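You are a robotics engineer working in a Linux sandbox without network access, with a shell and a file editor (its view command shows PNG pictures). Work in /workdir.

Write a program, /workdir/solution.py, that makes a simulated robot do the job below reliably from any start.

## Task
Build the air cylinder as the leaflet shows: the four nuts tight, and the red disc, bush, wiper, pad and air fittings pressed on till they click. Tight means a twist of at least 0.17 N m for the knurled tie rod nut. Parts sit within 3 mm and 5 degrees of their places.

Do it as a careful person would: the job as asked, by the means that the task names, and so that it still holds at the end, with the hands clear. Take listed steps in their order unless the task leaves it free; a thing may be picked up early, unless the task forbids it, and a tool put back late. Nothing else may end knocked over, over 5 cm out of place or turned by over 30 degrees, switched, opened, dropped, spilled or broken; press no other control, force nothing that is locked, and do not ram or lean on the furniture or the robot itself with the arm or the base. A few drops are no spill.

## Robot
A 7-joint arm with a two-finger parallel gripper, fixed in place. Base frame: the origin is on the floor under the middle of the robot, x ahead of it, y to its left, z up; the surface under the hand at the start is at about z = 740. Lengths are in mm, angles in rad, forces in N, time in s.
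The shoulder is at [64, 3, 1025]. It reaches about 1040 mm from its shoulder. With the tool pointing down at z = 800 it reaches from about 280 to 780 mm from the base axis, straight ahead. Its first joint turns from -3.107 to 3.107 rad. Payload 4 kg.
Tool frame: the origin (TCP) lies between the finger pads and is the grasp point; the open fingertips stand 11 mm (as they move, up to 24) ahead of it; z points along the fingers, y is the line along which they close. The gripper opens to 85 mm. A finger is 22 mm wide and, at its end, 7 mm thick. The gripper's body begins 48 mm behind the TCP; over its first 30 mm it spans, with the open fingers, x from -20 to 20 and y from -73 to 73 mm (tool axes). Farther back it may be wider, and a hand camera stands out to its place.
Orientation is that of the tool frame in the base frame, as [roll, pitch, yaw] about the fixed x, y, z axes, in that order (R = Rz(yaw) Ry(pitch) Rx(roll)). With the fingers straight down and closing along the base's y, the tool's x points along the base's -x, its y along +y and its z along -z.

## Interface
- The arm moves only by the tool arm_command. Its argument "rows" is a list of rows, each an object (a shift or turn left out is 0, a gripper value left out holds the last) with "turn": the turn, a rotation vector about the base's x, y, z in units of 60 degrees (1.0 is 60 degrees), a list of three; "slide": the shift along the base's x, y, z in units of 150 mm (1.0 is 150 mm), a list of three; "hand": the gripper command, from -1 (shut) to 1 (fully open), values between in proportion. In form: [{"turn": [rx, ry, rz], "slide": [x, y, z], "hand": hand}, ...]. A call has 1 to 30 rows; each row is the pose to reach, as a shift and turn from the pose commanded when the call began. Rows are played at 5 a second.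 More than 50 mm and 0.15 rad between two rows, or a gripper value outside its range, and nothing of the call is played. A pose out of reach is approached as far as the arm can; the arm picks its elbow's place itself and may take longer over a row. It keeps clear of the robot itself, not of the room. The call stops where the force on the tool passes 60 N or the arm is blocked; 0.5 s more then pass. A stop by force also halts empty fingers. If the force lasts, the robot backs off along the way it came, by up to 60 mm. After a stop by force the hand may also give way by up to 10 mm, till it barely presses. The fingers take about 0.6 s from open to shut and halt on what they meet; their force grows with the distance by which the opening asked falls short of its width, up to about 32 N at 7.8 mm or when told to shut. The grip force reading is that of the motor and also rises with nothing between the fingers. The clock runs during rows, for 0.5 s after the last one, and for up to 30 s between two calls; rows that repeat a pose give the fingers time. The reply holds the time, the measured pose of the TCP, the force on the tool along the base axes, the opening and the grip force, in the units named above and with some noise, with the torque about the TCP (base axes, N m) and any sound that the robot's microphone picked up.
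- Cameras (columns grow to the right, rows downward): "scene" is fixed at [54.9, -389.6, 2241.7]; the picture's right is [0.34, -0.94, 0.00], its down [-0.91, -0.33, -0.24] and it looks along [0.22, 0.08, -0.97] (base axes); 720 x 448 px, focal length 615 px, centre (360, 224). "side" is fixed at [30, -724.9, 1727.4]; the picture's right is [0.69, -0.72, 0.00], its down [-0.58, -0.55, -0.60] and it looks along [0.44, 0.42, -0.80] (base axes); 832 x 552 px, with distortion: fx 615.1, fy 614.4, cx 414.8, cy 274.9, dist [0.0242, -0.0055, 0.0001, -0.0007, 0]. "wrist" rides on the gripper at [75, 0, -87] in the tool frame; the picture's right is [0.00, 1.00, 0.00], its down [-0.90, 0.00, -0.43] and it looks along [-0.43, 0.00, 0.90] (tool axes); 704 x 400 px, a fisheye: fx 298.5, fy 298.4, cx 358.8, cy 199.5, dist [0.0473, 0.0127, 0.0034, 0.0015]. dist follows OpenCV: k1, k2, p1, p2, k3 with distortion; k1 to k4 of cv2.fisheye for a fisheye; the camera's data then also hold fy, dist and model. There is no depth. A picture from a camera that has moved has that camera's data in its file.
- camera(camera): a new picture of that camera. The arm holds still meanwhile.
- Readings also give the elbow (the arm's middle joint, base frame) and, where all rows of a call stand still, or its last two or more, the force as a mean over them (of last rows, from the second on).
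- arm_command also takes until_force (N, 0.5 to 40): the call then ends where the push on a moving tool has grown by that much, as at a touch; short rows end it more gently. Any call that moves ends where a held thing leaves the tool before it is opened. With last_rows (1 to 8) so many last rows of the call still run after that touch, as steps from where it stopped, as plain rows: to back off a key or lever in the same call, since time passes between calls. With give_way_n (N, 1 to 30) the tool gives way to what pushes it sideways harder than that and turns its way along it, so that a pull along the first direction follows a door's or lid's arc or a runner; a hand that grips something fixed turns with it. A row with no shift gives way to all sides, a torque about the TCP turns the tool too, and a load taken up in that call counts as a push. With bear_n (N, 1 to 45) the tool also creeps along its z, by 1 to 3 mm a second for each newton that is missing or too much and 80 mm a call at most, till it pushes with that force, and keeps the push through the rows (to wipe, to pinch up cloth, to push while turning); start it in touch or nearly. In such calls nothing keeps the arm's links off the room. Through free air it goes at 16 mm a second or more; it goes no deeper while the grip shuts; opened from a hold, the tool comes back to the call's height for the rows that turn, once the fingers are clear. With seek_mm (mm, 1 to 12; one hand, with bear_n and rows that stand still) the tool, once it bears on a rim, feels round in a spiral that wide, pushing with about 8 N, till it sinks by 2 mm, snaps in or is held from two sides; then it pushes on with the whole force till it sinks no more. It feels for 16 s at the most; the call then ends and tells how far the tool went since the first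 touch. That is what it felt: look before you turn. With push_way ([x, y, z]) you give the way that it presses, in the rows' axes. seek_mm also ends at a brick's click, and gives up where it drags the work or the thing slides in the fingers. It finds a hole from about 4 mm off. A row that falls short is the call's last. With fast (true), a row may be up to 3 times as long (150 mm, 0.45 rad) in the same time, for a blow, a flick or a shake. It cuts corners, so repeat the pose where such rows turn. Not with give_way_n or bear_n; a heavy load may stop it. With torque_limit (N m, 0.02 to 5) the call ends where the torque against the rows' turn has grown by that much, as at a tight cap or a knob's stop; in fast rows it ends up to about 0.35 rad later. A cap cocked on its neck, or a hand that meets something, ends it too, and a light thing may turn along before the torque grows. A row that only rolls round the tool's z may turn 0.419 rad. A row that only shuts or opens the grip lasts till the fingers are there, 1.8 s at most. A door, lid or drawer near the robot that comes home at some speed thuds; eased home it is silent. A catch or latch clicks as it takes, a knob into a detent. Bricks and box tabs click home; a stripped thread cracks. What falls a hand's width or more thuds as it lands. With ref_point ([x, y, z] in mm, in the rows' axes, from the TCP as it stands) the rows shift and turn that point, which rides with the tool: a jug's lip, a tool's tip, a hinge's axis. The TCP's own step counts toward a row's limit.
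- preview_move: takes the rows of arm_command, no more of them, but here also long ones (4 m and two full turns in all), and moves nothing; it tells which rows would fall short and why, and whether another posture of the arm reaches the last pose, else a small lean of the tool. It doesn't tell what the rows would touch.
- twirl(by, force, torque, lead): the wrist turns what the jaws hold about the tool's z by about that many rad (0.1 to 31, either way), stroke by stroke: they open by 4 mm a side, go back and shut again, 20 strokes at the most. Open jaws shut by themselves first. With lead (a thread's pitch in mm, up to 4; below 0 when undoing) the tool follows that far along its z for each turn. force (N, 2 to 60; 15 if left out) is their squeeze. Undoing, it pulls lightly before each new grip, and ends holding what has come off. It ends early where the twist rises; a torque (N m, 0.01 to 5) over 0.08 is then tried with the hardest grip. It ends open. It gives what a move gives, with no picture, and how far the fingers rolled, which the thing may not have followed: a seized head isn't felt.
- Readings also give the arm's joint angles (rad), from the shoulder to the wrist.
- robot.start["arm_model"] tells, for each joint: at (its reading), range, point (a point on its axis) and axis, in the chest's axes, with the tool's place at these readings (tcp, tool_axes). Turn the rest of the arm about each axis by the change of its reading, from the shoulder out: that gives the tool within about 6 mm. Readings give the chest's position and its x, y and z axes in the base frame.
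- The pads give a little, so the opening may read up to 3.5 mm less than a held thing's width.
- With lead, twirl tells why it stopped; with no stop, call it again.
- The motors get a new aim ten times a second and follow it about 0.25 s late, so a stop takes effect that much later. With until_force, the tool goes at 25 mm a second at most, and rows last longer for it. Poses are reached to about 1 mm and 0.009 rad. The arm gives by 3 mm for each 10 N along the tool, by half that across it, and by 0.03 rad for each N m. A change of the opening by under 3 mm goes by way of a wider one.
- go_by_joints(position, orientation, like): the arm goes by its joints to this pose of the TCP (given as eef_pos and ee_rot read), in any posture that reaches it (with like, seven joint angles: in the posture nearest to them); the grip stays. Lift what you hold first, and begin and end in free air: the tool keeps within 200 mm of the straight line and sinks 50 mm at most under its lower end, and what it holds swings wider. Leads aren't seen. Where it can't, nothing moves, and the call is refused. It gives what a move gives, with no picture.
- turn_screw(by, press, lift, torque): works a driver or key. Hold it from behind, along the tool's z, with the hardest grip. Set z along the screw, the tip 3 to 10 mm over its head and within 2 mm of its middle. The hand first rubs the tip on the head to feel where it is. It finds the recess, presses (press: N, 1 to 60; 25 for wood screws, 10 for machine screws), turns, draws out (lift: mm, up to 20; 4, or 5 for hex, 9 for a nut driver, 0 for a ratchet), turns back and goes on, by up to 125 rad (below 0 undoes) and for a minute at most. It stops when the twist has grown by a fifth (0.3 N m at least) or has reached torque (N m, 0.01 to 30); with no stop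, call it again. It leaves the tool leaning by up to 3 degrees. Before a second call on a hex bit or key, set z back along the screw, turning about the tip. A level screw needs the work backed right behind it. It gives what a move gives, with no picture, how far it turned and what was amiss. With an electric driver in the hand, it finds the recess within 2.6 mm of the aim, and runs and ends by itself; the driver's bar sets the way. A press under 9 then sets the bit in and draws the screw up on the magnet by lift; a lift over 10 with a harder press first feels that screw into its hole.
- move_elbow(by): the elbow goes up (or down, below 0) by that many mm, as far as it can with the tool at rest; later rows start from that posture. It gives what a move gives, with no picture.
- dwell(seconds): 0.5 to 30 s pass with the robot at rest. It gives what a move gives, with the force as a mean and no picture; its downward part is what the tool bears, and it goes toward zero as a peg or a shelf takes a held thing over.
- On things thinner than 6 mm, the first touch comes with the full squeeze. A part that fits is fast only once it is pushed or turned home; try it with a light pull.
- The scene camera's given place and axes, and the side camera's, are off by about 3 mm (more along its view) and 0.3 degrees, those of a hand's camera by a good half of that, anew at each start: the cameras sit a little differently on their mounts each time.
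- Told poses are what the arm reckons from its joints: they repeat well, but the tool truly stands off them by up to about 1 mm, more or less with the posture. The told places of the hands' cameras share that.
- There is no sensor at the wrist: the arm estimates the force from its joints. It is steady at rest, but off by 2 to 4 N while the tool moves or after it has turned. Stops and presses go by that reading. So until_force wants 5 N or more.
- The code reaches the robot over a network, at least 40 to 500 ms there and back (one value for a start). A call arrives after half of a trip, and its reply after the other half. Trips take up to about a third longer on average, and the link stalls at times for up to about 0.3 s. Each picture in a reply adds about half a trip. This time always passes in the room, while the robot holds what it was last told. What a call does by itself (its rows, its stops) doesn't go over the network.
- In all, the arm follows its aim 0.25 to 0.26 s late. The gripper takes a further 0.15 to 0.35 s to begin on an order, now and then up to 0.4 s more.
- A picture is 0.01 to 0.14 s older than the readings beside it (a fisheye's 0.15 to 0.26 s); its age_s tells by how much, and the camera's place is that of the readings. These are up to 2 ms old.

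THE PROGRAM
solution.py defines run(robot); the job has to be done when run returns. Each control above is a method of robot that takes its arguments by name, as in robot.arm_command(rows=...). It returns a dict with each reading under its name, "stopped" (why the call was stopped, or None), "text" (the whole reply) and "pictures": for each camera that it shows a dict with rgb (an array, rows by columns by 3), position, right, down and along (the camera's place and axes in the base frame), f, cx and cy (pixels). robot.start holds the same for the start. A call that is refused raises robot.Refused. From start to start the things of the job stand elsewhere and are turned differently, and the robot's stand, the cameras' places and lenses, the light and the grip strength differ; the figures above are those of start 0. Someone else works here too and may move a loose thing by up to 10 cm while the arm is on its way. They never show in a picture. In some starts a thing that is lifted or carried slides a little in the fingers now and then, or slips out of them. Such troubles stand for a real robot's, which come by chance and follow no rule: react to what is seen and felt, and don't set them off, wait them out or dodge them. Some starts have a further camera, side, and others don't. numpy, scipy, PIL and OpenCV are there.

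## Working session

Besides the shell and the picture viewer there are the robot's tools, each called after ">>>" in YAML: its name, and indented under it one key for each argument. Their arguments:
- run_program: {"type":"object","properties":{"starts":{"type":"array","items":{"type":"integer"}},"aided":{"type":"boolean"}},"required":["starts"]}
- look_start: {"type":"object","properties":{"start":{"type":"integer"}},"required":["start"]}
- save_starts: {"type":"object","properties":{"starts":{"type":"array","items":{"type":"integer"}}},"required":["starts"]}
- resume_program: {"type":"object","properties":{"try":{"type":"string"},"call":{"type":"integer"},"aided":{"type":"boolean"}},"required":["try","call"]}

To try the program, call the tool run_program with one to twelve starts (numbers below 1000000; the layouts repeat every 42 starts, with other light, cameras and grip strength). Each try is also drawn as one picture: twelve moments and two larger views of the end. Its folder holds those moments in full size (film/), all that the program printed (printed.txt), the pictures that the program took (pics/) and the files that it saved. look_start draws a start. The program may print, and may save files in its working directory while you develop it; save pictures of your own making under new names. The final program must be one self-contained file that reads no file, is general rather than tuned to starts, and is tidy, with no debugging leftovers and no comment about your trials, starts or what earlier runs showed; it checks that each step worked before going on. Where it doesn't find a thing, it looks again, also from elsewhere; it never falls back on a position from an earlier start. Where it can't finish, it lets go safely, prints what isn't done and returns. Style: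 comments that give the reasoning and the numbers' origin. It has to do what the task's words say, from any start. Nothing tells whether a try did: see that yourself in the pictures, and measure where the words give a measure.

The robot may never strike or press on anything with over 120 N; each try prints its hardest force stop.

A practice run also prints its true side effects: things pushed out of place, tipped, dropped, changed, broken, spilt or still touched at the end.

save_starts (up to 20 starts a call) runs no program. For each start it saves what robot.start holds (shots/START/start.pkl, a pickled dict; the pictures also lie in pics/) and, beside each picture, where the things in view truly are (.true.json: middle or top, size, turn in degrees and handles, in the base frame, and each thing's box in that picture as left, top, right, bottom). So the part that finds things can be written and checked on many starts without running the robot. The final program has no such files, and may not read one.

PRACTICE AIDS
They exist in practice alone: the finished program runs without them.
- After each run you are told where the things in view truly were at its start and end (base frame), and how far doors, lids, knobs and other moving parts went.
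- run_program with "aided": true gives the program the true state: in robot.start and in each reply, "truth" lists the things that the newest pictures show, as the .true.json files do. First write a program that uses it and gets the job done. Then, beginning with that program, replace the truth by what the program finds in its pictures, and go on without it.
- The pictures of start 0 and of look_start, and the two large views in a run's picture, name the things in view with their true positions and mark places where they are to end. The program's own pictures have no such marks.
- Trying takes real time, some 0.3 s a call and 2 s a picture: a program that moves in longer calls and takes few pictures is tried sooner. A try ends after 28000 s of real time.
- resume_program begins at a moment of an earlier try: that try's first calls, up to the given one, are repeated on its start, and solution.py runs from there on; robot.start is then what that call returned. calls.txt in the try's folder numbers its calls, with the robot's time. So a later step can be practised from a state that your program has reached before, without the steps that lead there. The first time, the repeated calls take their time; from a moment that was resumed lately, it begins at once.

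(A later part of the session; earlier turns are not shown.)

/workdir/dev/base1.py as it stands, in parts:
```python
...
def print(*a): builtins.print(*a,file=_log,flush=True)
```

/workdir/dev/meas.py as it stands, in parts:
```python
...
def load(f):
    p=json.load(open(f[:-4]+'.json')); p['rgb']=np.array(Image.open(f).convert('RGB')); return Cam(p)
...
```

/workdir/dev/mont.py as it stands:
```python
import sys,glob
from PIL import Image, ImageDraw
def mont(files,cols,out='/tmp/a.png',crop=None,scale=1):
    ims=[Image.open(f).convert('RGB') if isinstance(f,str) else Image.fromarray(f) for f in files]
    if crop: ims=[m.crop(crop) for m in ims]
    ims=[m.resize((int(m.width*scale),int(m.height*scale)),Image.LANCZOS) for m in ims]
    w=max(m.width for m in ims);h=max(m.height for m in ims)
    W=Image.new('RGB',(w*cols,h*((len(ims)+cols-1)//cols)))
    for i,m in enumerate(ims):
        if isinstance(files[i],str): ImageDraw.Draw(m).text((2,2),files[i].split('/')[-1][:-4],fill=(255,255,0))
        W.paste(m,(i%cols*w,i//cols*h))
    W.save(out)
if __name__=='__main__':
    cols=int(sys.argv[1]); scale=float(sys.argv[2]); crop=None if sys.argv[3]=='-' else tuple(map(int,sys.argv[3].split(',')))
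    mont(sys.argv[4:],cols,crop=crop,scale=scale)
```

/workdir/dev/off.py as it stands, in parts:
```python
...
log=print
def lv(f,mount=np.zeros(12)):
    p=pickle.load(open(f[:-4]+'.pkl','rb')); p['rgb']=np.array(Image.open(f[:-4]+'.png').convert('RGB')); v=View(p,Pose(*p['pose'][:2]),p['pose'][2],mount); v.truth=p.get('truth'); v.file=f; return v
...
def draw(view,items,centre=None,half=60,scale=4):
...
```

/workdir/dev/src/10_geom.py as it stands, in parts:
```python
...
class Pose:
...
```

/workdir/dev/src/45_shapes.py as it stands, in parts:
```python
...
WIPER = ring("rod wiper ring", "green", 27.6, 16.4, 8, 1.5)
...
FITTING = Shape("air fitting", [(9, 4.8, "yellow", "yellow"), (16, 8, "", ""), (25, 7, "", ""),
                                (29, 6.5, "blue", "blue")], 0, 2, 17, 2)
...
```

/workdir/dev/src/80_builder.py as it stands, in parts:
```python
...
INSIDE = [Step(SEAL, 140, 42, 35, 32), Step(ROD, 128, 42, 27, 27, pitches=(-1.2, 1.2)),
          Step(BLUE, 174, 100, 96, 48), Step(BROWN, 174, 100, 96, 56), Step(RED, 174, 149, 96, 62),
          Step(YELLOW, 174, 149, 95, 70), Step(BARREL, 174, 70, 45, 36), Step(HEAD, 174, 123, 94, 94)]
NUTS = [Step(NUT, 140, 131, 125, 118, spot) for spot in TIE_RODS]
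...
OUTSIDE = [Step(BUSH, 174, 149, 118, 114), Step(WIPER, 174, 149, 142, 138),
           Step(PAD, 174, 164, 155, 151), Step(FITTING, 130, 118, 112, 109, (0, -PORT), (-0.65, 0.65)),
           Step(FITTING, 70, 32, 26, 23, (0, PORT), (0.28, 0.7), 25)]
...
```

>>> run_program:
  starts: [4,11,6,7,8,9,12,13,15,16,17,18]
  aided: true

```text
start 4: the program ran to its end; ended at 1459 s after 571 calls; force stops 0; side effects: none; picture: runs/039_start4/film.png
truly, at the start (base frame, mm): barrel seal middle [467.0, 566.0, 742.0], turned -44.0 degrees; piston rod middle [467.0, 140.0, 756.0], turned -7.0 degrees; piston seal middle [271.0, 648.0, 750.0], turned -43.0 degrees; sensor ring middle [321.0, 770.0, 743.0], turned -68.0 degrees; cushion ring middle [176.0, 517.0, 743.0], turned -37.0 degrees; cylinder barrel middle [773.0, 131.0, 772.0], turned -6.0 degrees; cylinder head middle [714.0, 271.0, 758.0], turned -54.0 degrees; retaining disc middle [311.0, 502.0, 752.0], turned -45.0 degrees; knurled tie rod nut middle [384.0, 236.0, 751.0], turned 50.0 degrees; knurled tie rod nut middle [269.0, 334.0, 751.0], turned 175.0 degrees; knurled tie rod nut middle [329.0, 394.0, 751.0], turned -170.0 degrees; knurled tie rod nut middle [634.0, 337.0, 751.0], turned 142.0 degrees; rod bush middle [544.0, 103.0, 752.0], turned 164.0 degrees; rod wiper ring middle [225.0, 495.0, 744.0], turned -46.0 degrees; pressure pad middle [392.0, 467.0, 752.0], turned -87.0 degrees; air fitting middle [556.0, 334.0, 755.0], turned 168.0 degrees
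truly, at the end (base frame, mm): barrel seal middle [466.0, 396.0, 774.0], turned 17.0 degrees; piston rod middle [466.0, 396.0, 835.0], turned -34.0 degrees; piston seal middle [467.0, 396.0, 792.0], turned -35.0 degrees; sensor ring middle [467.0, 396.0, 799.0], turned -33.0 degrees; cushion ring middle [466.0, 396.0, 813.0], turned -91.0 degrees; cylinder barrel middle [466.0, 396.0, 808.0], turned -7.0 degrees; cylinder head middle [477.0, 385.0, 852.0], turned -45.0 degrees; retaining disc middle [466.0, 396.0, 806.0], turned -45.0 degrees; knurled tie rod nut middle [467.0, 354.0, 869.0], turned 40.0 degrees; knurled tie rod nut middle [509.0, 396.0, 869.0], turned 148.0 degrees; knurled tie rod nut middle [467.0, 438.0, 869.0], turned 129.0 degrees; knurled tie rod nut middle [424.0, 396.0, 869.0], turned 119.0 degrees; rod bush middle [466.0, 396.0, 866.0], turned 164.0 degrees; rod wiper ring middle [466.0, 396.0, 882.0], turned -46.0 degrees; pressure pad middle [466.0, 396.0, 903.0], turned -86.0 degrees; air fitting middle [507.0, 354.0, 863.0], turned -41.0 degrees

start 11: the simulator could not run this start; take another

start 6: the program ran to its end; ended at 1471 s after 579 calls; force stops 0; side effects: none; picture: runs/039_start6/film.png
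truly, at the start (base frame, mm): barrel seal middle [405.0, 548.0, 746.0], turned -49.0 degrees; piston rod middle [482.0, 512.0, 808.0], turned -128.0 degrees; piston seal middle [290.0, 628.0, 750.0], turned -50.0 degrees; sensor ring middle [367.0, 712.0, 743.0], turned -19.0 degrees; cushion ring middle [203.0, 457.0, 743.0], turned -16.0 degrees; cylinder barrel middle [649.0, 291.0, 772.0], turned 9.0 degrees; cylinder head middle [815.0, 295.0, 758.0], turned 69.0 degrees; retaining disc middle [311.0, 502.0, 752.0], turned -45.0 degrees; knurled tie rod nut middle [455.0, 261.0, 751.0], turned -130.0 degrees; knurled tie rod nut middle [314.0, 320.0, 751.0], turned -92.0 degrees; knurled tie rod nut middle [374.0, 294.0, 751.0], turned -37.0 degrees; knurled tie rod nut middle [585.0, 100.0, 751.0], turned 167.0 degrees; rod bush middle [587.0, 485.0, 752.0], turned 37.0 degrees; rod wiper ring middle [221.0, 542.0, 744.0], turned -45.0 degrees; pressure pad middle [373.0, 197.0, 752.0], turned -149.0 degrees; air fitting middle [598.0, 402.0, 755.0], turned -178.0 degrees
truly, at the end (base frame, mm): barrel seal middle [466.0, 396.0, 774.0], turned -55.0 degrees; piston rod middle [466.0, 396.0, 835.0], turned -128.0 degrees; piston seal middle [467.0, 396.0, 792.0], turned -61.0 degrees; sensor ring middle [467.0, 396.0, 799.0], turned -81.0 degrees; cushion ring middle [467.0, 396.0, 813.0], turned -59.0 degrees; cylinder barrel middle [466.0, 396.0, 808.0], turned 10.0 degrees; cylinder head middle [477.0, 385.0, 852.0], turned -46.0 degrees; retaining disc middle [466.0, 396.0, 806.0], turned -34.0 degrees; knurled tie rod nut middle [467.0, 438.0, 869.0], turned -153.0 degrees; knurled tie rod nut middle [509.0, 396.0, 869.0], turned -115.0 degrees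; knurled tie rod nut middle [467.0, 354.0, 869.0], turned -8.0 degrees; knurled tie rod nut middle [424.0, 396.0, 869.0], turned 144.0 degrees; rod bush middle [466.0, 396.0, 866.0], turned 5.0 degrees; rod wiper ring middle [466.0, 396.0, 882.0], turned -136.0 degrees; pressure pad middle [466.0, 396.0, 903.0], turned -147.0 degrees; air fitting middle [507.0, 355.0, 863.0], turned -176.0 degrees

start 7: the program ran to its end; ended at 1487 s after 566 calls; force stops 0; side effects: none; picture: runs/039_start7/film.png
truly, at the start (base frame, mm): barrel seal middle [457.0, 410.0, 749.0], turned -42.0 degrees; piston rod middle [708.0, 194.0, 808.0], turned -34.0 degrees; piston seal middle [498.0, 542.0, 744.0], turned -67.0 degrees; sensor ring middle [441.0, 601.0, 743.0], turned -7.0 degrees; cushion ring middle [326.0, 423.0, 751.0], turned -59.0 degrees; cylinder barrel middle [824.0, -81.0, 772.0], turned -147.0 degrees; cylinder head middle [557.0, -10.0, 758.0], turned -55.0 degrees; retaining disc middle [382.0, 361.0, 752.0], turned -45.0 degrees; knurled tie rod nut middle [434.0, 192.0, 751.0], turned 99.0 degrees; knurled tie rod nut middle [386.0, 271.0, 751.0], turned -78.0 degrees; knurled tie rod nut middle [251.0, 406.0, 751.0], turned -145.0 degrees; knurled tie rod nut middle [366.0, 180.0, 751.0], turned 136.0 degrees; rod bush middle [349.0, 239.0, 752.0], turned -55.0 degrees; rod wiper ring middle [241.0, 339.0, 744.0], turned -64.0 degrees; pressure pad middle [282.0, 221.0, 752.0], turned 17.0 degrees; air fitting middle [847.0, 133.0, 755.0], turned -15.0 degrees
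truly, at the end (base frame, mm): barrel seal middle [538.0, 255.0, 774.0], turned -37.0 degrees; piston rod middle [537.0, 255.0, 835.0], turned -79.0 degrees; piston seal middle [537.0, 254.0, 792.0], turned -110.0 degrees; sensor ring middle [537.0, 254.0, 799.0], turned 38.0 degrees; cushion ring middle [537.0, 255.0, 813.0], turned -63.0 degrees; cylinder barrel middle [537.0, 254.0, 808.0], turned -146.0 degrees; cylinder head middle [547.0, 244.0, 852.0], turned -45.0 degrees; retaining disc middle [537.0, 255.0, 806.0], turned -36.0 degrees; knurled tie rod nut middle [537.0, 297.0, 869.0], turned 30.0 degrees; knurled tie rod nut middle [537.0, 212.0, 869.0], turned -84.0 degrees; knurled tie rod nut middle [495.0, 255.0, 869.0], turned -157.0 degrees; knurled tie rod nut middle [580.0, 255.0, 869.0], turned 121.0 degrees; rod bush middle [537.0, 255.0, 866.0], turned -28.0 degrees; rod wiper ring middle [537.0, 255.0, 882.0], turned -63.0 degrees; pressure pad middle [537.0, 255.0, 903.0], turned 14.0 degrees; air fitting middle [496.0, 296.0, 778.0], turned -31.0 degrees

start 8: the program did not end by itself; ended at 95 s after 53 calls; force stops 0; side effects: cy seal is still touched; picture: runs/039_start8/film.png
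truly, at the start (base frame, mm): barrel seal middle [396.0, 546.0, 742.0], turned -49.0 degrees; piston rod middle [483.0, 119.0, 808.0], turned -38.0 degrees; piston seal middle [311.0, 569.0, 752.0], turned -44.0 degrees; sensor ring middle [258.0, 619.0, 751.0], turned -45.0 degrees; cushion ring middle [253.0, 469.0, 750.0], turned -51.0 degrees; cylinder barrel middle [510.0, 420.0, 772.0], turned -144.0 degrees; cylinder head middle [791.0, 184.0, 758.0], turned -142.0 degrees; retaining disc middle [311.0, 431.0, 752.0], turned -45.0 degrees; knurled tie rod nut middle [498.0, 523.0, 751.0], turned -54.0 degrees; knurled tie rod nut middle [600.0, 271.0, 751.0], turned -24.0 degrees; knurled tie rod nut middle [227.0, 359.0, 751.0], turned -66.0 degrees; knurled tie rod nut middle [320.0, 291.0, 751.0], turned 142.0 degrees; rod bush middle [733.0, 13.0, 752.0], turned 133.0 degrees; rod wiper ring middle [115.0, 456.0, 744.0], turned -75.0 degrees; pressure pad middle [290.0, 200.0, 752.0], turned 105.0 degrees; air fitting middle [403.0, 250.0, 755.0], turned 178.0 degrees
truly, at the end (base frame, mm): barrel seal middle [466.0, 325.0, 884.0], turned -124.0 degrees; piston rod middle [483.0, 119.0, 808.0], turned -38.0 degrees; piston seal middle [311.0, 569.0, 752.0], turned -44.0 degrees; sensor ring middle [258.0, 619.0, 751.0], turned -45.0 degrees; cushion ring middle [253.0, 469.0, 750.0], turned -51.0 degrees; cylinder barrel middle [510.0, 420.0, 772.0], turned -144.0 degrees; cylinder head middle [791.0, 184.0, 758.0], turned -142.0 degrees; retaining disc middle [311.0, 431.0, 752.0], turned -45.0 degrees; knurled tie rod nut middle [498.0, 523.0, 751.0], turned -54.0 degrees; knurled tie rod nut middle [600.0, 271.0, 751.0], turned -24.0 degrees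; knurled tie rod nut middle [227.0, 359.0, 751.0], turned -66.0 degrees; knurled tie rod nut middle [320.0, 291.0, 751.0], turned 142.0 degrees; rod bush middle [733.0, 13.0, 752.0], turned 133.0 degrees; rod wiper ring middle [115.0, 456.0, 744.0], turned -75.0 degrees; pressure pad middle [290.0, 200.0, 752.0], turned 105.0 degrees; air fitting middle [403.0, 250.0, 755.0], turned 178.0 degrees

start 9: the program ran to its end; ended at 1486 s after 594 calls; force stops 0; side effects: none; picture: runs/039_start9/film.png
truly, at the start (base frame, mm): barrel seal middle [505.0, 447.0, 746.0], turned -46.0 degrees; piston rod middle [672.0, -42.0, 808.0], turned 18.0 degrees; piston seal middle [450.0, 559.0, 744.0], turned -40.0 degrees; sensor ring middle [478.0, 639.0, 743.0], turned -78.0 degrees; cushion ring middle [379.0, 478.0, 743.0], turned -38.0 degrees; cylinder barrel middle [750.0, 200.0, 772.0], turned 135.0 degrees; cylinder head middle [844.0, 100.0, 758.0], turned -68.0 degrees; retaining disc middle [417.0, 396.0, 752.0], turned -45.0 degrees; knurled tie rod nut middle [594.0, 472.0, 751.0], turned 25.0 degrees; knurled tie rod nut middle [546.0, 516.0, 751.0], turned 177.0 degrees; knurled tie rod nut middle [711.0, 278.0, 751.0], turned 147.0 degrees; knurled tie rod nut middle [423.0, 154.0, 751.0], turned -178.0 degrees; rod bush middle [492.0, 179.0, 752.0], turned 53.0 degrees; rod wiper ring middle [298.0, 502.0, 752.0], turned -54.0 degrees; pressure pad middle [332.0, 340.0, 752.0], turned 88.0 degrees; air fitting middle [588.0, 150.0, 755.0], turned -164.0 degrees
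truly, at the end (base frame, mm): barrel seal middle [573.0, 290.0, 774.0], turned -56.0 degrees; piston rod middle [573.0, 290.0, 836.0], turned 14.0 degrees; piston seal middle [573.0, 290.0, 792.0], turned -77.0 degrees; sensor ring middle [573.0, 290.0, 799.0], turned -80.0 degrees; cushion ring middle [573.0, 290.0, 813.0], turned -35.0 degrees; cylinder barrel middle [573.0, 290.0, 808.0], turned 134.0 degrees; cylinder head middle [583.0, 280.0, 852.0], turned -45.0 degrees; retaining disc middle [573.0, 290.0, 806.0], turned -58.0 degrees; knurled tie rod nut middle [615.0, 290.0, 869.0], turned -45.0 degrees; knurled tie rod nut middle [530.0, 290.0, 869.0], turned 169.0 degrees; knurled tie rod nut middle [573.0, 332.0, 869.0], turned 108.0 degrees; knurled tie rod nut middle [573.0, 247.0, 869.0], turned -176.0 degrees; rod bush middle [573.0, 291.0, 866.0], turned 82.0 degrees; rod wiper ring middle [573.0, 291.0, 882.0], turned -55.0 degrees; pressure pad middle [573.0, 290.0, 903.0], turned 88.0 degrees; air fitting middle [614.0, 250.0, 863.0], turned -166.0 degrees

start 12: the program ran to its end; ended at 1509 s after 562 calls; force stops 0; side effects: none; picture: runs/039_start12/film.png
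truly, at the start (base frame, mm): barrel seal middle [566.0, 40.0, 750.0], turned -93.0 degrees; piston rod middle [595.0, -497.0, 808.0], turned 132.0 degrees; piston seal middle [632.0, 130.0, 744.0], turned -102.0 degrees; sensor ring middle [636.0, 201.0, 743.0], turned -101.0 degrees; cushion ring middle [382.0, 33.0, 743.0], turned -100.0 degrees; cylinder barrel middle [721.0, -319.0, 772.0], turned -2.0 degrees; cylinder head middle [514.0, -600.0, 758.0], turned 168.0 degrees; retaining disc middle [475.0, 35.0, 752.0], turned -90.0 degrees; knurled tie rod nut middle [384.0, -324.0, 751.0], turned -159.0 degrees; knurled tie rod nut middle [352.0, -425.0, 751.0], turned -4.0 degrees; knurled tie rod nut middle [308.0, -213.0, 751.0], turned -74.0 degrees; knurled tie rod nut middle [642.0, -44.0, 751.0], turned -55.0 degrees; rod bush middle [654.0, -419.0, 752.0], turned -121.0 degrees; rod wiper ring middle [396.0, 187.0, 744.0], turned -76.0 degrees; pressure pad middle [388.0, -269.0, 752.0], turned -179.0 degrees; air fitting middle [577.0, -258.0, 755.0], turned -166.0 degrees
truly, at the end (base frame, mm): barrel seal middle [510.0, -149.0, 774.0], turned -94.0 degrees; piston rod middle [510.0, -150.0, 835.0], turned 131.0 degrees; piston seal middle [510.0, -150.0, 792.0], turned -92.0 degrees; sensor ring middle [510.0, -150.0, 799.0], turned -107.0 degrees; cushion ring middle [510.0, -149.0, 813.0], turned -55.0 degrees; cylinder barrel middle [510.0, -149.0, 808.0], turned -17.0 degrees; cylinder head middle [510.0, -165.0, 852.0], turned -91.0 degrees; retaining disc middle [510.0, -150.0, 806.0], turned -93.0 degrees; knurled tie rod nut middle [540.0, -180.0, 869.0], turned -141.0 degrees; knurled tie rod nut middle [480.0, -120.0, 869.0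], turned -13.0 degrees; knurled tie rod nut middle [540.0, -120.0, 869.0], turned -100.0 degrees; knurled tie rod nut middle [480.0, -180.0, 869.0], turned -30.0 degrees; rod bush middle [510.0, -150.0, 866.0], turned -105.0 degrees; rod wiper ring middle [510.0, -150.0, 882.0], turned -72.0 degrees; pressure pad middle [510.0, -150.0, 903.0], turned 168.0 degrees; air fitting middle [510.0, -92.0, 778.0], turned 13.0 degrees

start 13: the program ran to its end; ended at 1612 s after 584 calls; force stops 0; side effects: none; picture: runs/039_start13/film.png
truly, at the start (base frame, mm): barrel seal middle [371.0, 479.0, 749.0], turned -45.0 degrees; piston rod middle [432.0, 130.0, 808.0], turned 178.0 degrees; piston seal middle [427.0, 568.0, 744.0], turned -18.0 degrees; sensor ring middle [387.0, 670.0, 743.0], turned -19.0 degrees; cushion ring middle [249.0, 366.0, 743.0], turned -64.0 degrees; cylinder barrel middle [811.0, 2.0, 772.0], turned -157.0 degrees; cylinder head middle [812.0, 178.0, 758.0], turned -153.0 degrees; retaining disc middle [345.0, 392.0, 752.0], turned -49.0 degrees; knurled tie rod nut middle [318.0, 191.0, 751.0], turned -157.0 degrees; knurled tie rod nut middle [560.0, 41.0, 751.0], turned -62.0 degrees; knurled tie rod nut middle [699.0, 274.0, 751.0], turned 104.0 degrees; knurled tie rod nut middle [639.0, 246.0, 751.0], turned 106.0 degrees; rod bush middle [571.0, -43.0, 752.0], turned -153.0 degrees; rod wiper ring middle [192.0, 467.0, 744.0], turned -67.0 degrees; pressure pad middle [524.0, 468.0, 752.0], turned 166.0 degrees; air fitting middle [629.0, 339.0, 755.0], turned 110.0 degrees
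truly, at the end (base frame, mm): barrel seal middle [501.0, 290.0, 774.0], turned -91.0 degrees; piston rod middle [502.0, 290.0, 835.0], turned 145.0 degrees; piston seal middle [502.0, 290.0, 792.0], turned -51.0 degrees; sensor ring middle [502.0, 290.0, 799.0], turned -21.0 degrees; cushion ring middle [502.0, 290.0, 813.0], turned -21.0 degrees; cylinder barrel middle [502.0, 290.0, 808.0], turned -144.0 degrees; cylinder head middle [512.0, 280.0, 852.0], turned -45.0 degrees; retaining disc middle [502.0, 290.0, 806.0], turned -51.0 degrees; knurled tie rod nut middle [502.0, 247.0, 869.0], turned -160.0 degrees; knurled tie rod nut middle [544.0, 290.0, 869.0], turned -75.0 degrees; knurled tie rod nut middle [460.0, 290.0, 869.0], turned 94.0 degrees; knurled tie rod nut middle [502.0, 332.0, 869.0], turned 82.0 degrees; rod bush middle [502.0, 290.0, 866.0], turned -139.0 degrees; rod wiper ring middle [502.0, 290.0, 882.0], turned -60.0 degrees; pressure pad middle [502.0, 290.0, 903.0], turned 168.0 degrees; air fitting middle [542.0, 249.0, 863.0], turned 108.0 degrees

start 15: the simulator could not run this start; take another

start 16: the simulator could not run this start; take another

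start 17: the program ran to its end; ended at 1744 s after 668 calls; force stops 0; side effects: none; picture: runs/039_start17/film.png
truly, at the start (base frame, mm): barrel seal middle [546.0, 33.0, 746.0], turned -87.0 degrees; piston rod middle [468.0, -490.0, 808.0], turned -20.0 degrees; piston seal middle [551.0, 167.0, 750.0], turned -91.0 degrees; sensor ring middle [524.0, 299.0, 743.0], turned -89.0 degrees; cushion ring middle [408.0, 124.0, 743.0], turned -114.0 degrees; cylinder barrel middle [349.0, -83.0, 772.0], turned 80.0 degrees; cylinder head middle [690.0, -435.0, 758.0], turned 152.0 degrees; retaining disc middle [475.0, 85.0, 752.0], turned -90.0 degrees; knurled tie rod nut middle [309.0, 85.0, 751.0], turned 163.0 degrees; knurled tie rod nut middle [384.0, -225.0, 751.0], turned 142.0 degrees; knurled tie rod nut middle [386.0, 21.0, 751.0], turned -138.0 degrees; knurled tie rod nut middle [392.0, -279.0, 751.0], turned 101.0 degrees; rod bush middle [395.0, -156.0, 752.0], turned -57.0 degrees; rod wiper ring middle [416.0, 211.0, 744.0], turned -111.0 degrees; pressure pad middle [317.0, 159.0, 752.0], turned 122.0 degrees; air fitting middle [504.0, -241.0, 755.0], turned -83.0 degrees
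truly, at the end (base frame, mm): barrel seal middle [510.0, -100.0, 774.0], turned -76.0 degrees; piston rod middle [510.0, -99.0, 835.0], turned -20.0 degrees; piston seal middle [510.0, -99.0, 792.0], turned -177.0 degrees; sensor ring middle [510.0, -99.0, 799.0], turned -87.0 degrees; cushion ring middle [510.0, -99.0, 813.0], turned -77.0 degrees; cylinder barrel middle [510.0, -99.0, 808.0], turned 79.0 degrees; cylinder head middle [510.0, -114.0, 852.0], turned -90.0 degrees; retaining disc middle [510.0, -99.0, 806.0], turned -88.0 degrees; knurled tie rod nut middle [480.0, -70.0, 869.0], turned 153.0 degrees; knurled tie rod nut middle [480.0, -130.0, 869.0], turned 141.0 degrees; knurled tie rod nut middle [540.0, -70.0, 869.0], turned 151.0 degrees; knurled tie rod nut middle [540.0, -130.0, 869.0], turned 88.0 degrees; rod bush middle [510.0, -99.0, 866.0], turned -42.0 degrees; rod wiper ring middle [510.0, -99.0, 882.0], turned -106.0 degrees; pressure pad middle [510.0, -99.0, 903.0], turned 123.0 degrees; air fitting middle [510.0, -157.0, 863.0], turned -75.0 degrees

start 18: the program ran to its end; ended at 1341 s after 542 calls; force stops 0; side effects: none; picture: runs/039_start18/film.png
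truly, at the start (base frame, mm): barrel seal middle [549.0, 108.0, 746.0], turned -86.0 degrees; piston rod middle [316.0, -271.0, 808.0], turned -60.0 degrees; piston seal middle [573.0, 206.0, 752.0], turned -93.0 degrees; sensor ring middle [647.0, 236.0, 743.0], turned -116.0 degrees; cushion ring middle [462.0, 218.0, 750.0], turned -96.0 degrees; cylinder barrel middle [590.0, -296.0, 772.0], turned -85.0 degrees; cylinder head middle [342.0, -403.0, 758.0], turned 180.0 degrees; retaining disc middle [471.0, 138.0, 752.0], turned -89.0 degrees; knurled tie rod nut middle [394.0, 89.0, 751.0], turned 112.0 degrees; knurled tie rod nut middle [616.0, -23.0, 751.0], turned 36.0 degrees; knurled tie rod nut middle [301.0, -68.0, 751.0], turned 31.0 degrees; knurled tie rod nut middle [611.0, 25.0, 751.0], turned 94.0 degrees; rod bush middle [383.0, -126.0, 752.0], turned -141.0 degrees; rod wiper ring middle [409.0, 307.0, 744.0], turned -67.0 degrees; pressure pad middle [386.0, 220.0, 752.0], turned 35.0 degrees; air fitting middle [346.0, -53.0, 755.0], turned -41.0 degrees
truly, at the end (base frame, mm): barrel seal middle [510.0, -49.0, 774.0], turned -102.0 degrees; piston rod middle [510.0, -50.0, 835.0], turned -31.0 degrees; piston seal middle [510.0, -50.0, 792.0], turned -57.0 degrees; sensor ring middle [510.0, -50.0, 799.0], turned -113.0 degrees; cushion ring middle [510.0, -50.0, 813.0], turned -106.0 degrees; cylinder barrel middle [510.0, -49.0, 808.0], turned -85.0 degrees; cylinder head middle [510.0, -65.0, 852.0], turned -91.0 degrees; retaining disc middle [510.0, -50.0, 806.0], turned -91.0 degrees; knurled tie rod nut middle [480.0, -20.0, 869.0], turned 101.0 degrees; knurled tie rod nut middle [540.0, -20.0, 869.0], turned 27.0 degrees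; knurled tie rod nut middle [540.0, -80.0, 869.0], turned 15.0 degrees; knurled tie rod nut middle [480.0, -80.0, 869.0], turned 104.0 degrees; rod bush middle [510.0, -50.0, 866.0], turned -127.0 degrees; rod wiper ring middle [510.0, -50.0, 882.0], turned -69.0 degrees; pressure pad middle [510.0, -50.0, 903.0], turned 34.0 degrees; air fitting middle [509.0, -108.0, 863.0], turned -38.0 degrees
```

```bash
cd /workdir/dev; ls ../runs | grep 039; ./sm 039 2>&1 | tail -20; cat ../runs/039_start8/printed.txt | tail -20; tail -8 ../runs/039_start8/log.txt | cut -c1-250; tail -3 ../runs/039_start8/calls.txt | cut -c1-300; ls ../runs/039_start8 | head -50 | tr '\n' ' '; free -g
```

```text
039_start11
039_start12
039_start13
039_start15
039_start16
039_start17
039_start18
039_start4
039_start6
039_start7
039_start8
039_start9
039_start11 snaps 0 tight 0 
039_start12 snaps 6 tight 4 23:hold2 23:[the air fitting has turned in the fingers]
039_start13 snaps 6 tight 4 2:5seen 3:2seen 21:hold1
039_start15 snaps 0 tight 0 
039_start16 snaps 0 tight 0 
039_start17 snaps 6 tight 4 0:[the barrel seal could not be got between the fingers] 2:5seen 3:2seen 21:hold2 21:[the rod wiper ring has turned in the fingers] 21:hold1 21:[the rod wiper ring hangs askew in the fingers] 21:[the rod wiper ring hangs askew in the fingers] 21:hold2 21:[the rod wiper ring has turned in the fingers] 23:hold2 23:[the air fitting has turned in the fingers]
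039_start18 snaps 6 tight 4 1:hold1 2:5seen 23:5pecks
039_start4 snaps 6 tight 4 1:hold1
039_start6 snaps 6 tight 4 0:[the barrel seal is not where it was] 20:[the rod bush is not where it was] 21:[the rod wiper ring hangs askew in the fingers] 23:5pecks
039_start7 snaps 6 tight 4 2:5seen 3:3seen
039_start8 snaps 0 tight 0 
039_start9 snaps 6 tight 4 0:[the barrel seal is not where it was] 1:hold1 2:thud 2:[(stopped in row 15: the held thing left the tool)] 2:[the piston seal could not be got between the fingers] 2:3seen
  recheck barrel seal 2 [396.07 546.33 741.77] moved [-0.07 -0.07  0.  ] tilt 0.0 s 0.89 False
  #49 4 until=6 [395.6, 546.8, 759.5] y-2.61 l-0.00 0.00 F [0.3, 0.5, 0.6] o 70.5 0.0 el -65 t 88.4  
  #50 2  [395.6, 546.8, 759.6] y-2.61 l-0.00 0.00 F [0.4, 0.7, 0.8] o 56.8 27.0 el -65 t 89.9  
HELD barrel seal [-0.14 -0.   19.83] pitch 0.001
  #51 4  [396.1, 547.1, 789.3] y-2.61 l-0.00 0.00 F [0.8, 0.3, 0.7] o 56.8 27.0 el -65 t 91.3  
  #52 15  [466.3, 325.5, 899.6] y2.36 l-0.00 0.00 F [-2.8, 0.8, -0.9] o 56.8 27.1 el -24 t 95.3  
  #53 pic
    TRUTH [466.0, 325.0, 884.0] fix [-0.7  0.4] foot 140.0 tilt 2 yaw -124.0
51 91.3 s arm_command
52 95.3 s arm_command
53 95.4 s camera
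calls.txt film film.png log.txt p0003.pkl p0003.png p0005.pkl p0005.png p0007.pkl p0007.png p0009.pkl p0009.png p0011.pkl p0011.png p0013.pkl p0013.png p0015.pkl p0015.png p0017.pkl p0017.png p0019.pkl p0019.png p0021.pkl p0021.png p0023.pkl p0023.png p0025.pkl p0025.png p0027.pkl p0027.png p0031.pkl p0031.png p0033.pkl p0033.png p0035.pkl p0035.png p0037.pkl p0037.png p0039.pkl p0039.png p0046.pkl p0046.png p0048.pkl p0048.png p0053.pkl p0053.png pics printed.txt solution.py state00.pkl                total        used        free      shared  buff/cache   available
Mem:               3           0           3           0           0           3
Swap:              0           0           0
```

```bash
cd /workdir/dev
grep -n '"grey"\|\.colour(\|\.clear\|\.rgb' src/*.py | cut -c1-150; cat > /tmp/mem.py <<'E'
import sys,resource
sys.argv=['x','x','3']
exec(open('/workdir/dev/det.py').read())
print(resource.getrusage(resource.RUSAGE_SELF).ru_maxrss/1024,'MB')
E
python /tmp/mem.py; grep -h '  hold rod wiper\|  hold air' ../runs/039_start{4,6,7,9,12,13,17,18}/log.txt | cut -c1-170
```

```text
src/20_view.py:44:        self.rgb = np.asarray(picture["rgb"], np.float32)
src/20_view.py:72:        return sample(self.clear, uv)
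src/20_view.py:77:        cv2.fillConvexPoly(self.clear, hull, 0)
src/20_view.py:80:        self.clear = np.zeros(self.rgb.shape[:2], np.float32)
src/20_view.py:81:        cv2.circle(self.clear[2:-2], tuple(int(c) for c in self.centre), 345, 1, -1)  # bright disc
src/20_view.py:84:        no_chinks = cv2.morphologyEx(self.clear, cv2.MORPH_OPEN, np.ones((15, 15), np.uint8))
src/20_view.py:85:        self.clear = cv2.erode(no_chinks, np.ones((7, 7), np.uint8), borderValue=0)
src/20_view.py:91:            r, g, b = cv2.split(np.log(cv2.GaussianBlur(self.rgb, (0, 0), 0.6) + 10))
src/20_view.py:93:            greenish = (tones[0] < -0.11) & (tones[1] < 0) & (g > 4) & (self.clear > 0)
src/20_view.py:128:    "grey": lambda r, b, v: greyness(r, b),
src/45_shapes.py:204:                ends = 1 - sample(view.colour(colour), outside)
src/45_shapes.py:206:                    contrast = norm(sample(view.rgb, inside) - sample(view.rgb, outside))
src/45_shapes.py:208:                total += np.sum(clear * sample(view.colour(colour), inside) * ends, 1)
src/45_shapes.py:231:    slope = norm(ndimage.gaussian_filter1d(sample(view.rgb, line), 2.5, 1, order=1, mode="nearest"))
src/45_shapes.py:236:        image = view.colour(colour)
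src/50_chart.py:21:        clear = sample(cv2.erode(view.clear, np.ones((13, 13), np.uint8)), uv)
src/50_chart.py:30:                total[cells] += weight * sample(view.colour(colour), uv)
src/55_fixture.py:17:    match = cv2.matchTemplate(sample(view.rgb, view.project(grid)).mean(2), ring,
3 (4+24s) 17 
487.5703125 MB
  hold rod wiper ring | [ 0.1  0.2 -0.1] -0.00 s=0.33 | [0.  0.4 0.2] -0.00 s=0.24 | [-1.3  0.3 -0.4] -0.34 s=0.25 
  hold air fitting | [-0.2  0.   0. ] 0.00 s=0.74 | [-0.7  0.1  1.2] -0.00 s=0.59 | [-8.2 -0.3  0.2] -0.24 s=0.65 
  hold air fitting | [-0.9 -0.   0. ] -0.00 s=0.78 | [ 0.7 -0.1  1.6] -0.00 s=0.02 | [-3.7 -0.1  5.4] 0.03 s=0.49 
  hold rod wiper ring | [ 0.1  0.  -0.1] -0.00 s=0.23 | [-0.   0.2  5. ] 0.00 s=0.21 | [-0.5 -0.1 -2.1] -0.29 s=0.19 
  hold rod wiper ring | [-0.1  0.  -0.1] -0.00 s=0.26 | [-0.   0.1  4.8] 0.00 s=0.20 | [-4.   0.1  3.2] -0.48 s=0.25 
  hold air fitting | [-1.1  0.  -0. ] -0.00 s=0.63 | [-0.  -0.   2.8] 0.00 s=0.05 | [-6.9  0.2 10.2] 0.04 s=0.35 
  hold air fitting | [-0.4  0.  -0. ] -0.00 s=0.77 | [0.8 0.  2.7] 0.00 s=0.02 | [-1.7  0.1  3.1] 0.02 s=0.47 
  hold rod wiper ring | [-0.2  0.1 -0.1] -0.00 s=0.26 | [-0.1 -0.1  4. ] 0.00 s=0.21 | [-0.6 -0.2 -3.6] -0.52 s=0.20 
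  hold air fitting | [-0.6  0.  -0. ] -0.00 s=0.42 | [-0.  -0.   3.1] 0.00 s=0.08 | [-4.4 -0.   6.2] 0.05 s=0.41 
  hold air fitting | [-0.   0.4  0. ] -0.00 s=0.78 | [0.7 0.  2.3] 0.00 s=0.08 | [-4.3  0.1 10.2] 0.07 s=0.44 
  hold rod wiper ring | [ 0.3  0.2 -0.1] -0.00 s=0.34 | [0.  0.1 2.2] -0.00 s=0.27 | [-2.2  0.2  1.6] -0.43 s=0.30 
  hold air fitting | [-0.1 -0.1  0. ] 0.00 s=0.61 | [-0.   0.   3.9] -0.00 s=0.07 | [-3.5  0.1  6.3] 0.05 s=0.46 
  hold air fitting | [-0.5 -0.6 -0. ] -0.00 s=0.81 | [0.7 0.1 2. ] 0.00 s=0.06 | [-1.9 -0.7  3.3] 0.02 s=0.52 
  hold rod wiper ring | [-0.1  0.3 -0.1] -0.00 s=0.33 | [-0.1  0.3 -0. ] -0.00 s=0.22 | [-4.2  0.   4.5] -0.42 s=0.31 
  hold air fitting | [0. 0. 0.] -0.00 s=0.59 | [-0.6  0.1  0.8] 0.00 s=0.49 | [-15.   -0.1   1.5] -0.43 s=0.69 NOTENOTE
  hold air fitting | [-0.2  0.1  0. ] -0.00 s=0.82 | [-0.1  0.1  0. ] -0.00 s=0.67 | [-3.3  0.2  5.2] 0.02 s=0.67 
  hold air fitting | [-1.2  0.1 -0. ] -0.00 s=0.63 | [0.7 0.  0.8] -0.00 s=0.05 | [-0.1  1.  -3.9] -0.04 s=0.46 
  hold rod wiper ring | [-0.5  0.2 -0.2] -0.00 s=0.25 | [0.  0.3 1.3] -0.00 s=0.28 | [-3.5  0.4  2.3] -0.47 s=0.26 NOTE
  hold air fitting | [ 0.1 -0.1  0. ] 0.00 s=0.65 | [-0.1  0.2  0.8] 0.00 s=0.45 | [-2.6  0.4  5.2] 0.03 s=0.39 
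  hold air fitting | [-0.4 -0.1 -0. ] -0.00 s=0.76 | [ 0.7 -0.1  0.8] -0.00 s=0.12 | [-3.1 -0.2  5.9] 0.05 s=0.45 
  hold rod wiper ring | [-0.5  0.2 -0.2] -0.00 s=0.23 | [0.  0.2 1.5] -0.00 s=0.26 | [-4.2  0.3  4.2] -0.39 s=0.31 NOTENOTE
  hold rod wiper ring | [-0.2 -0.1 -0.1] -0.00 s=0.21 | [ 0.  -0.   1.6] -0.00 s=0.25 | [-2.9  0.   3.6] -0.15 s=0.09 NOTE
  hold rod wiper ring | [-0.9  0.3 -0.1] -0.00 s=0.23 | [ 0.  -0.   3.7] 0.00 s=0.21 | [-5.  0.  6.] -0.35 s=0.17 
  hold rod wiper ring | [ 0.3  0.1 -0. ] 0.00 s=0.24 | [0.  0.1 0.4] 0.00 s=0.13 | [-2.8  0.   3.6] -0.42 s=0.33 NOTENOTE
  hold rod wiper ring | [-0.4 -0.  -0.2] -0.00 s=0.25 | [ 0.  -0.1 -0.5] -0.00 s=0.10 | [-4.5  0.1  5.2] -0.20 s=0.18 
  hold air fitting | [ 0. -0. -0.] -0.00 s=0.45 | [-0.7 -0.   0.9] -0.00 s=0.36 | [-14.3  -0.    3.1] -0.34 s=0.61 NOTENOTE
  hold air fitting | [-0.2  0.1 -0. ] 0.00 s=0.50 | [-0.   0.   4.8] 0.00 s=0.04 | [-9.3 -0.1 10.1] -0.07 s=0.40 
  hold air fitting | [-0.1  0.1  0. ] -0.00 s=0.72 | [0.7 0.2 1.4] 0.00 s=0.11 | [-2.5  0.2  5.2] 0.04 s=0.40 
  hold rod wiper ring | [ 0.1  0.2 -0. ] -0.00 s=0.31 | [ 0.  -0.1  5.3] -0.00 s=0.22 | [-3.9  0.   3.4] -0.50 s=0.28 
  hold air fitting | [-0.1 -0.2  0. ] -0.00 s=0.58 | [0. 0. 4.] 0.00 s=0.08 | [-2.3 -0.3  3.4] 0.01 s=0.43 
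  hold air fitting | [-0.8 -0.2 -0. ] -0.00 s=0.80 | [0.8 0.  2.6] 0.00 s=0.01 | [ 0.5 -0.3 -3.5] -0.03 s=0.47 
```

```bash
cd /workdir/dev; python au.py 038 | cut -c1-140; echo; python au.py 039 | cut -c1-140; cat h6.py
```

```text
barrel seal      find min 0.94 rival 0.93 | recheck mean 0.85 min 0.73 doubts 0 | hold mean 0.78 min 0.57 rival lead max -0.07 0.01 | seen m
piston rod       find min 0.75 rival 0.70 | recheck mean 0.57 min 0.42 doubts 0 | hold mean 0.61 min 0.47 rival lead max 0.18 0.19 | seen mi
piston seal      find min 0.94 rival 0.92 | recheck mean 0.57 min 0.42 doubts 2 | hold mean 0.94 min 0.91 rival lead max -0.09 -0.28 | seen 
sensor ring      find min 1.24 rival 0.00 | recheck mean 0.84 min 0.72 doubts 0 | hold mean 0.92 min 0.90 rival lead max -0.11 -0.27 | seen 
retaining disc   find min 1.07 rival 0.00 | recheck mean 0.75 min 0.64 doubts 0 | hold mean 0.94 min 0.92 rival lead max -0.11 -0.29 | seen 
cushion ring     find min 1.03 rival 0.96 | recheck mean 0.83 min 0.60 doubts 0 | hold mean 0.84 min 0.70 rival lead max -0.11 -0.13 | seen 
cylinder barrel  find min 1.18 rival 0.00 | recheck mean 0.92 min 0.80 doubts 0 | hold mean 0.58 min 0.53 rival lead max -0.02 -0.11 | seen 
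cylinder head    find min 1.01 rival 0.57 | recheck mean 0.84 min 0.76 doubts 0 | hold mean 0.88 min 0.84 rival lead max -0.11 -0.29 | seen 
tie rod nut      find min 1.03 rival 0.93 | recheck mean 0.90 min 0.30 doubts 1 | hold mean 0.86 min 0.63 rival lead max -0.08 -0.21 | seen 
rod bush         find min 0.87 rival 0.61 | recheck mean 0.46 min 0.13 doubts 9 | hold mean 0.79 min 0.66 rival lead max -0.10 -0.13 | seen 
rod wiper ring   find min 1.05 rival 0.00 | recheck mean 0.68 min 0.57 doubts 0 | hold mean 0.62 min 0.42 rival lead max -0.11 -0.15 | seen 
pressure pad     find min 1.23 rival 0.00 | recheck mean 0.90 min 0.74 doubts 0 | hold mean 0.80 min 0.74 rival lead max -0.09 -0.24 | seen 
air fitting      find min 0.98 rival 0.71 | recheck mean 0.85 min 0.76 doubts 0 | hold mean 0.79 min 0.56 rival lead max -0.10 -0.14 | seen 

barrel seal      find min 0.91 rival 1.02 | recheck mean 0.78 min 0.43 doubts 5 | hold mean 0.86 min 0.71 rival lead max -0.03 -0.14 | seen 
piston rod       find min 0.90 rival 0.69 | recheck mean 0.56 min 0.44 doubts 3 | hold mean 0.66 min 0.52 rival lead max 0.08 0.05 | seen mi
piston seal      find min 1.07 rival 0.00 | recheck mean 0.71 min 0.52 doubts 0 | hold mean 0.77 min 0.72 rival lead max -0.09 -0.18 | seen 
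sensor ring      find min 1.30 rival 0.00 | recheck mean 0.85 min 0.72 doubts 0 | hold mean 0.92 min 0.90 rival lead max -0.10 -0.28 | seen 
retaining disc   find min 1.19 rival 0.00 | recheck mean 0.84 min 0.77 doubts 0 | hold mean 0.80 min 0.78 rival lead max -0.10 -0.31 | seen 
cushion ring     find min 1.24 rival 0.00 | recheck mean 0.82 min 0.76 doubts 0 | hold mean 0.90 min 0.85 rival lead max -0.11 -0.21 | seen 
cylinder barrel  find min 1.19 rival 0.00 | recheck mean 0.94 min 0.78 doubts 0 | hold mean 0.58 min 0.51 rival lead max 0.00 -0.12 | seen m
cylinder head    find min 0.95 rival 0.58 | recheck mean 0.82 min 0.74 doubts 0 | hold mean 0.88 min 0.85 rival lead max -0.11 -0.30 | seen 
tie rod nut      find min 1.14 rival 0.08 | recheck mean 0.89 min 0.73 doubts 0 | hold mean 0.81 min 0.53 rival lead max -0.05 -0.14 | seen 
rod bush         find min 0.91 rival 0.63 | recheck mean 0.76 min 0.42 doubts 2 | hold mean 0.84 min 0.78 rival lead max -0.11 -0.26 | seen 
rod wiper ring   find min 1.11 rival 0.00 | recheck mean 0.82 min 0.70 doubts 0 | hold mean 0.27 min 0.21 rival lead max 0.04 0.09 | seen mi
pressure pad     find min 1.14 rival 0.00 | recheck mean 0.91 min 0.80 doubts 0 | hold mean 0.77 min 0.75 rival lead max -0.11 -0.25 | seen 
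air fitting      find min 1.04 rival 0.31 | recheck mean 0.80 min 0.00 doubts 2 | hold mean 0.67 min 0.42 rival lead max -0.09 0.16 | seen m
from off import *
exec(open('devlog.py').read().split('STEPS=')[1].split('_T0=')[0].split('\n',1)[1])
class D(Builder):
    def __init__(s):
        s.jobs=[(None,st) for st in INSIDE+NUTS*3+OUTSIDE]
def bench(run,k):
    b=D(); _restore(b,rd(run)+'/state%02d.pkl'%k); return b.bench
if __name__=='__main__':
    b=bench('024_start14',3); b.items=[i for i in b.items if i.shape is not BROWN]
    P=[n for n in pics('024_start14') if n>162][:3]; V=[pv('024_start14',n) for n in P]; t0=time.time()
    b.find(b.chart(V,vec(398,461,b.z),(240,240)),BROWN,least=.7); print(time.time()-t0,[t for t in V[1].truth if 'sensor' in t['name']])
```

```bash
cd /workdir/dev; cat > h7.py <<'E'
from off import *
def holds(runs,shape):
    for d in sum([sorted(glob.glob('/workdir/runs/%s*'%r)) for r in runs],[]):
        L=open(d+'/log.txt').read().split('\n'); n=None
        for l in L:
            if l.endswith(' pic'): n=int(l.split()[0][1:])
            if l.startswith('  hold '+shape.name):
                f=d+'/p%04d.png'%n; p=pickle.load(open(f[:-4]+'.pkl','rb')); v=lv(f,p['mount']); v.held=Pose(*p['held'][1:]); v.line=l; v.fix=Pose(*p['fixture']); v.step=(INSIDE+NUTS+OUTSIDE)[p['step']]; yield v
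if __name__=='__main__':
    ims=[draw(v,[(WIPER,v.tool*v.held)],half=50,scale=3.5) for v in list(holds(['039_start4','039_start13'],WIPER))+list(holds(['039_start17'],WIPER))[:1]]
    ims+=[draw(v,[(FITTING,v.tool*v.held)],half=50,scale=3.5) for v in list(holds(['039_start12'],FITTING))[:2]+list(holds(['039_start17'],FITTING))[:1]]
    Image.fromarray(np.vstack([np.hstack(ims[:3]),np.hstack(ims[3:])])).save('/tmp/a.png')
E
python h7.py
```

```text
(no output)
```

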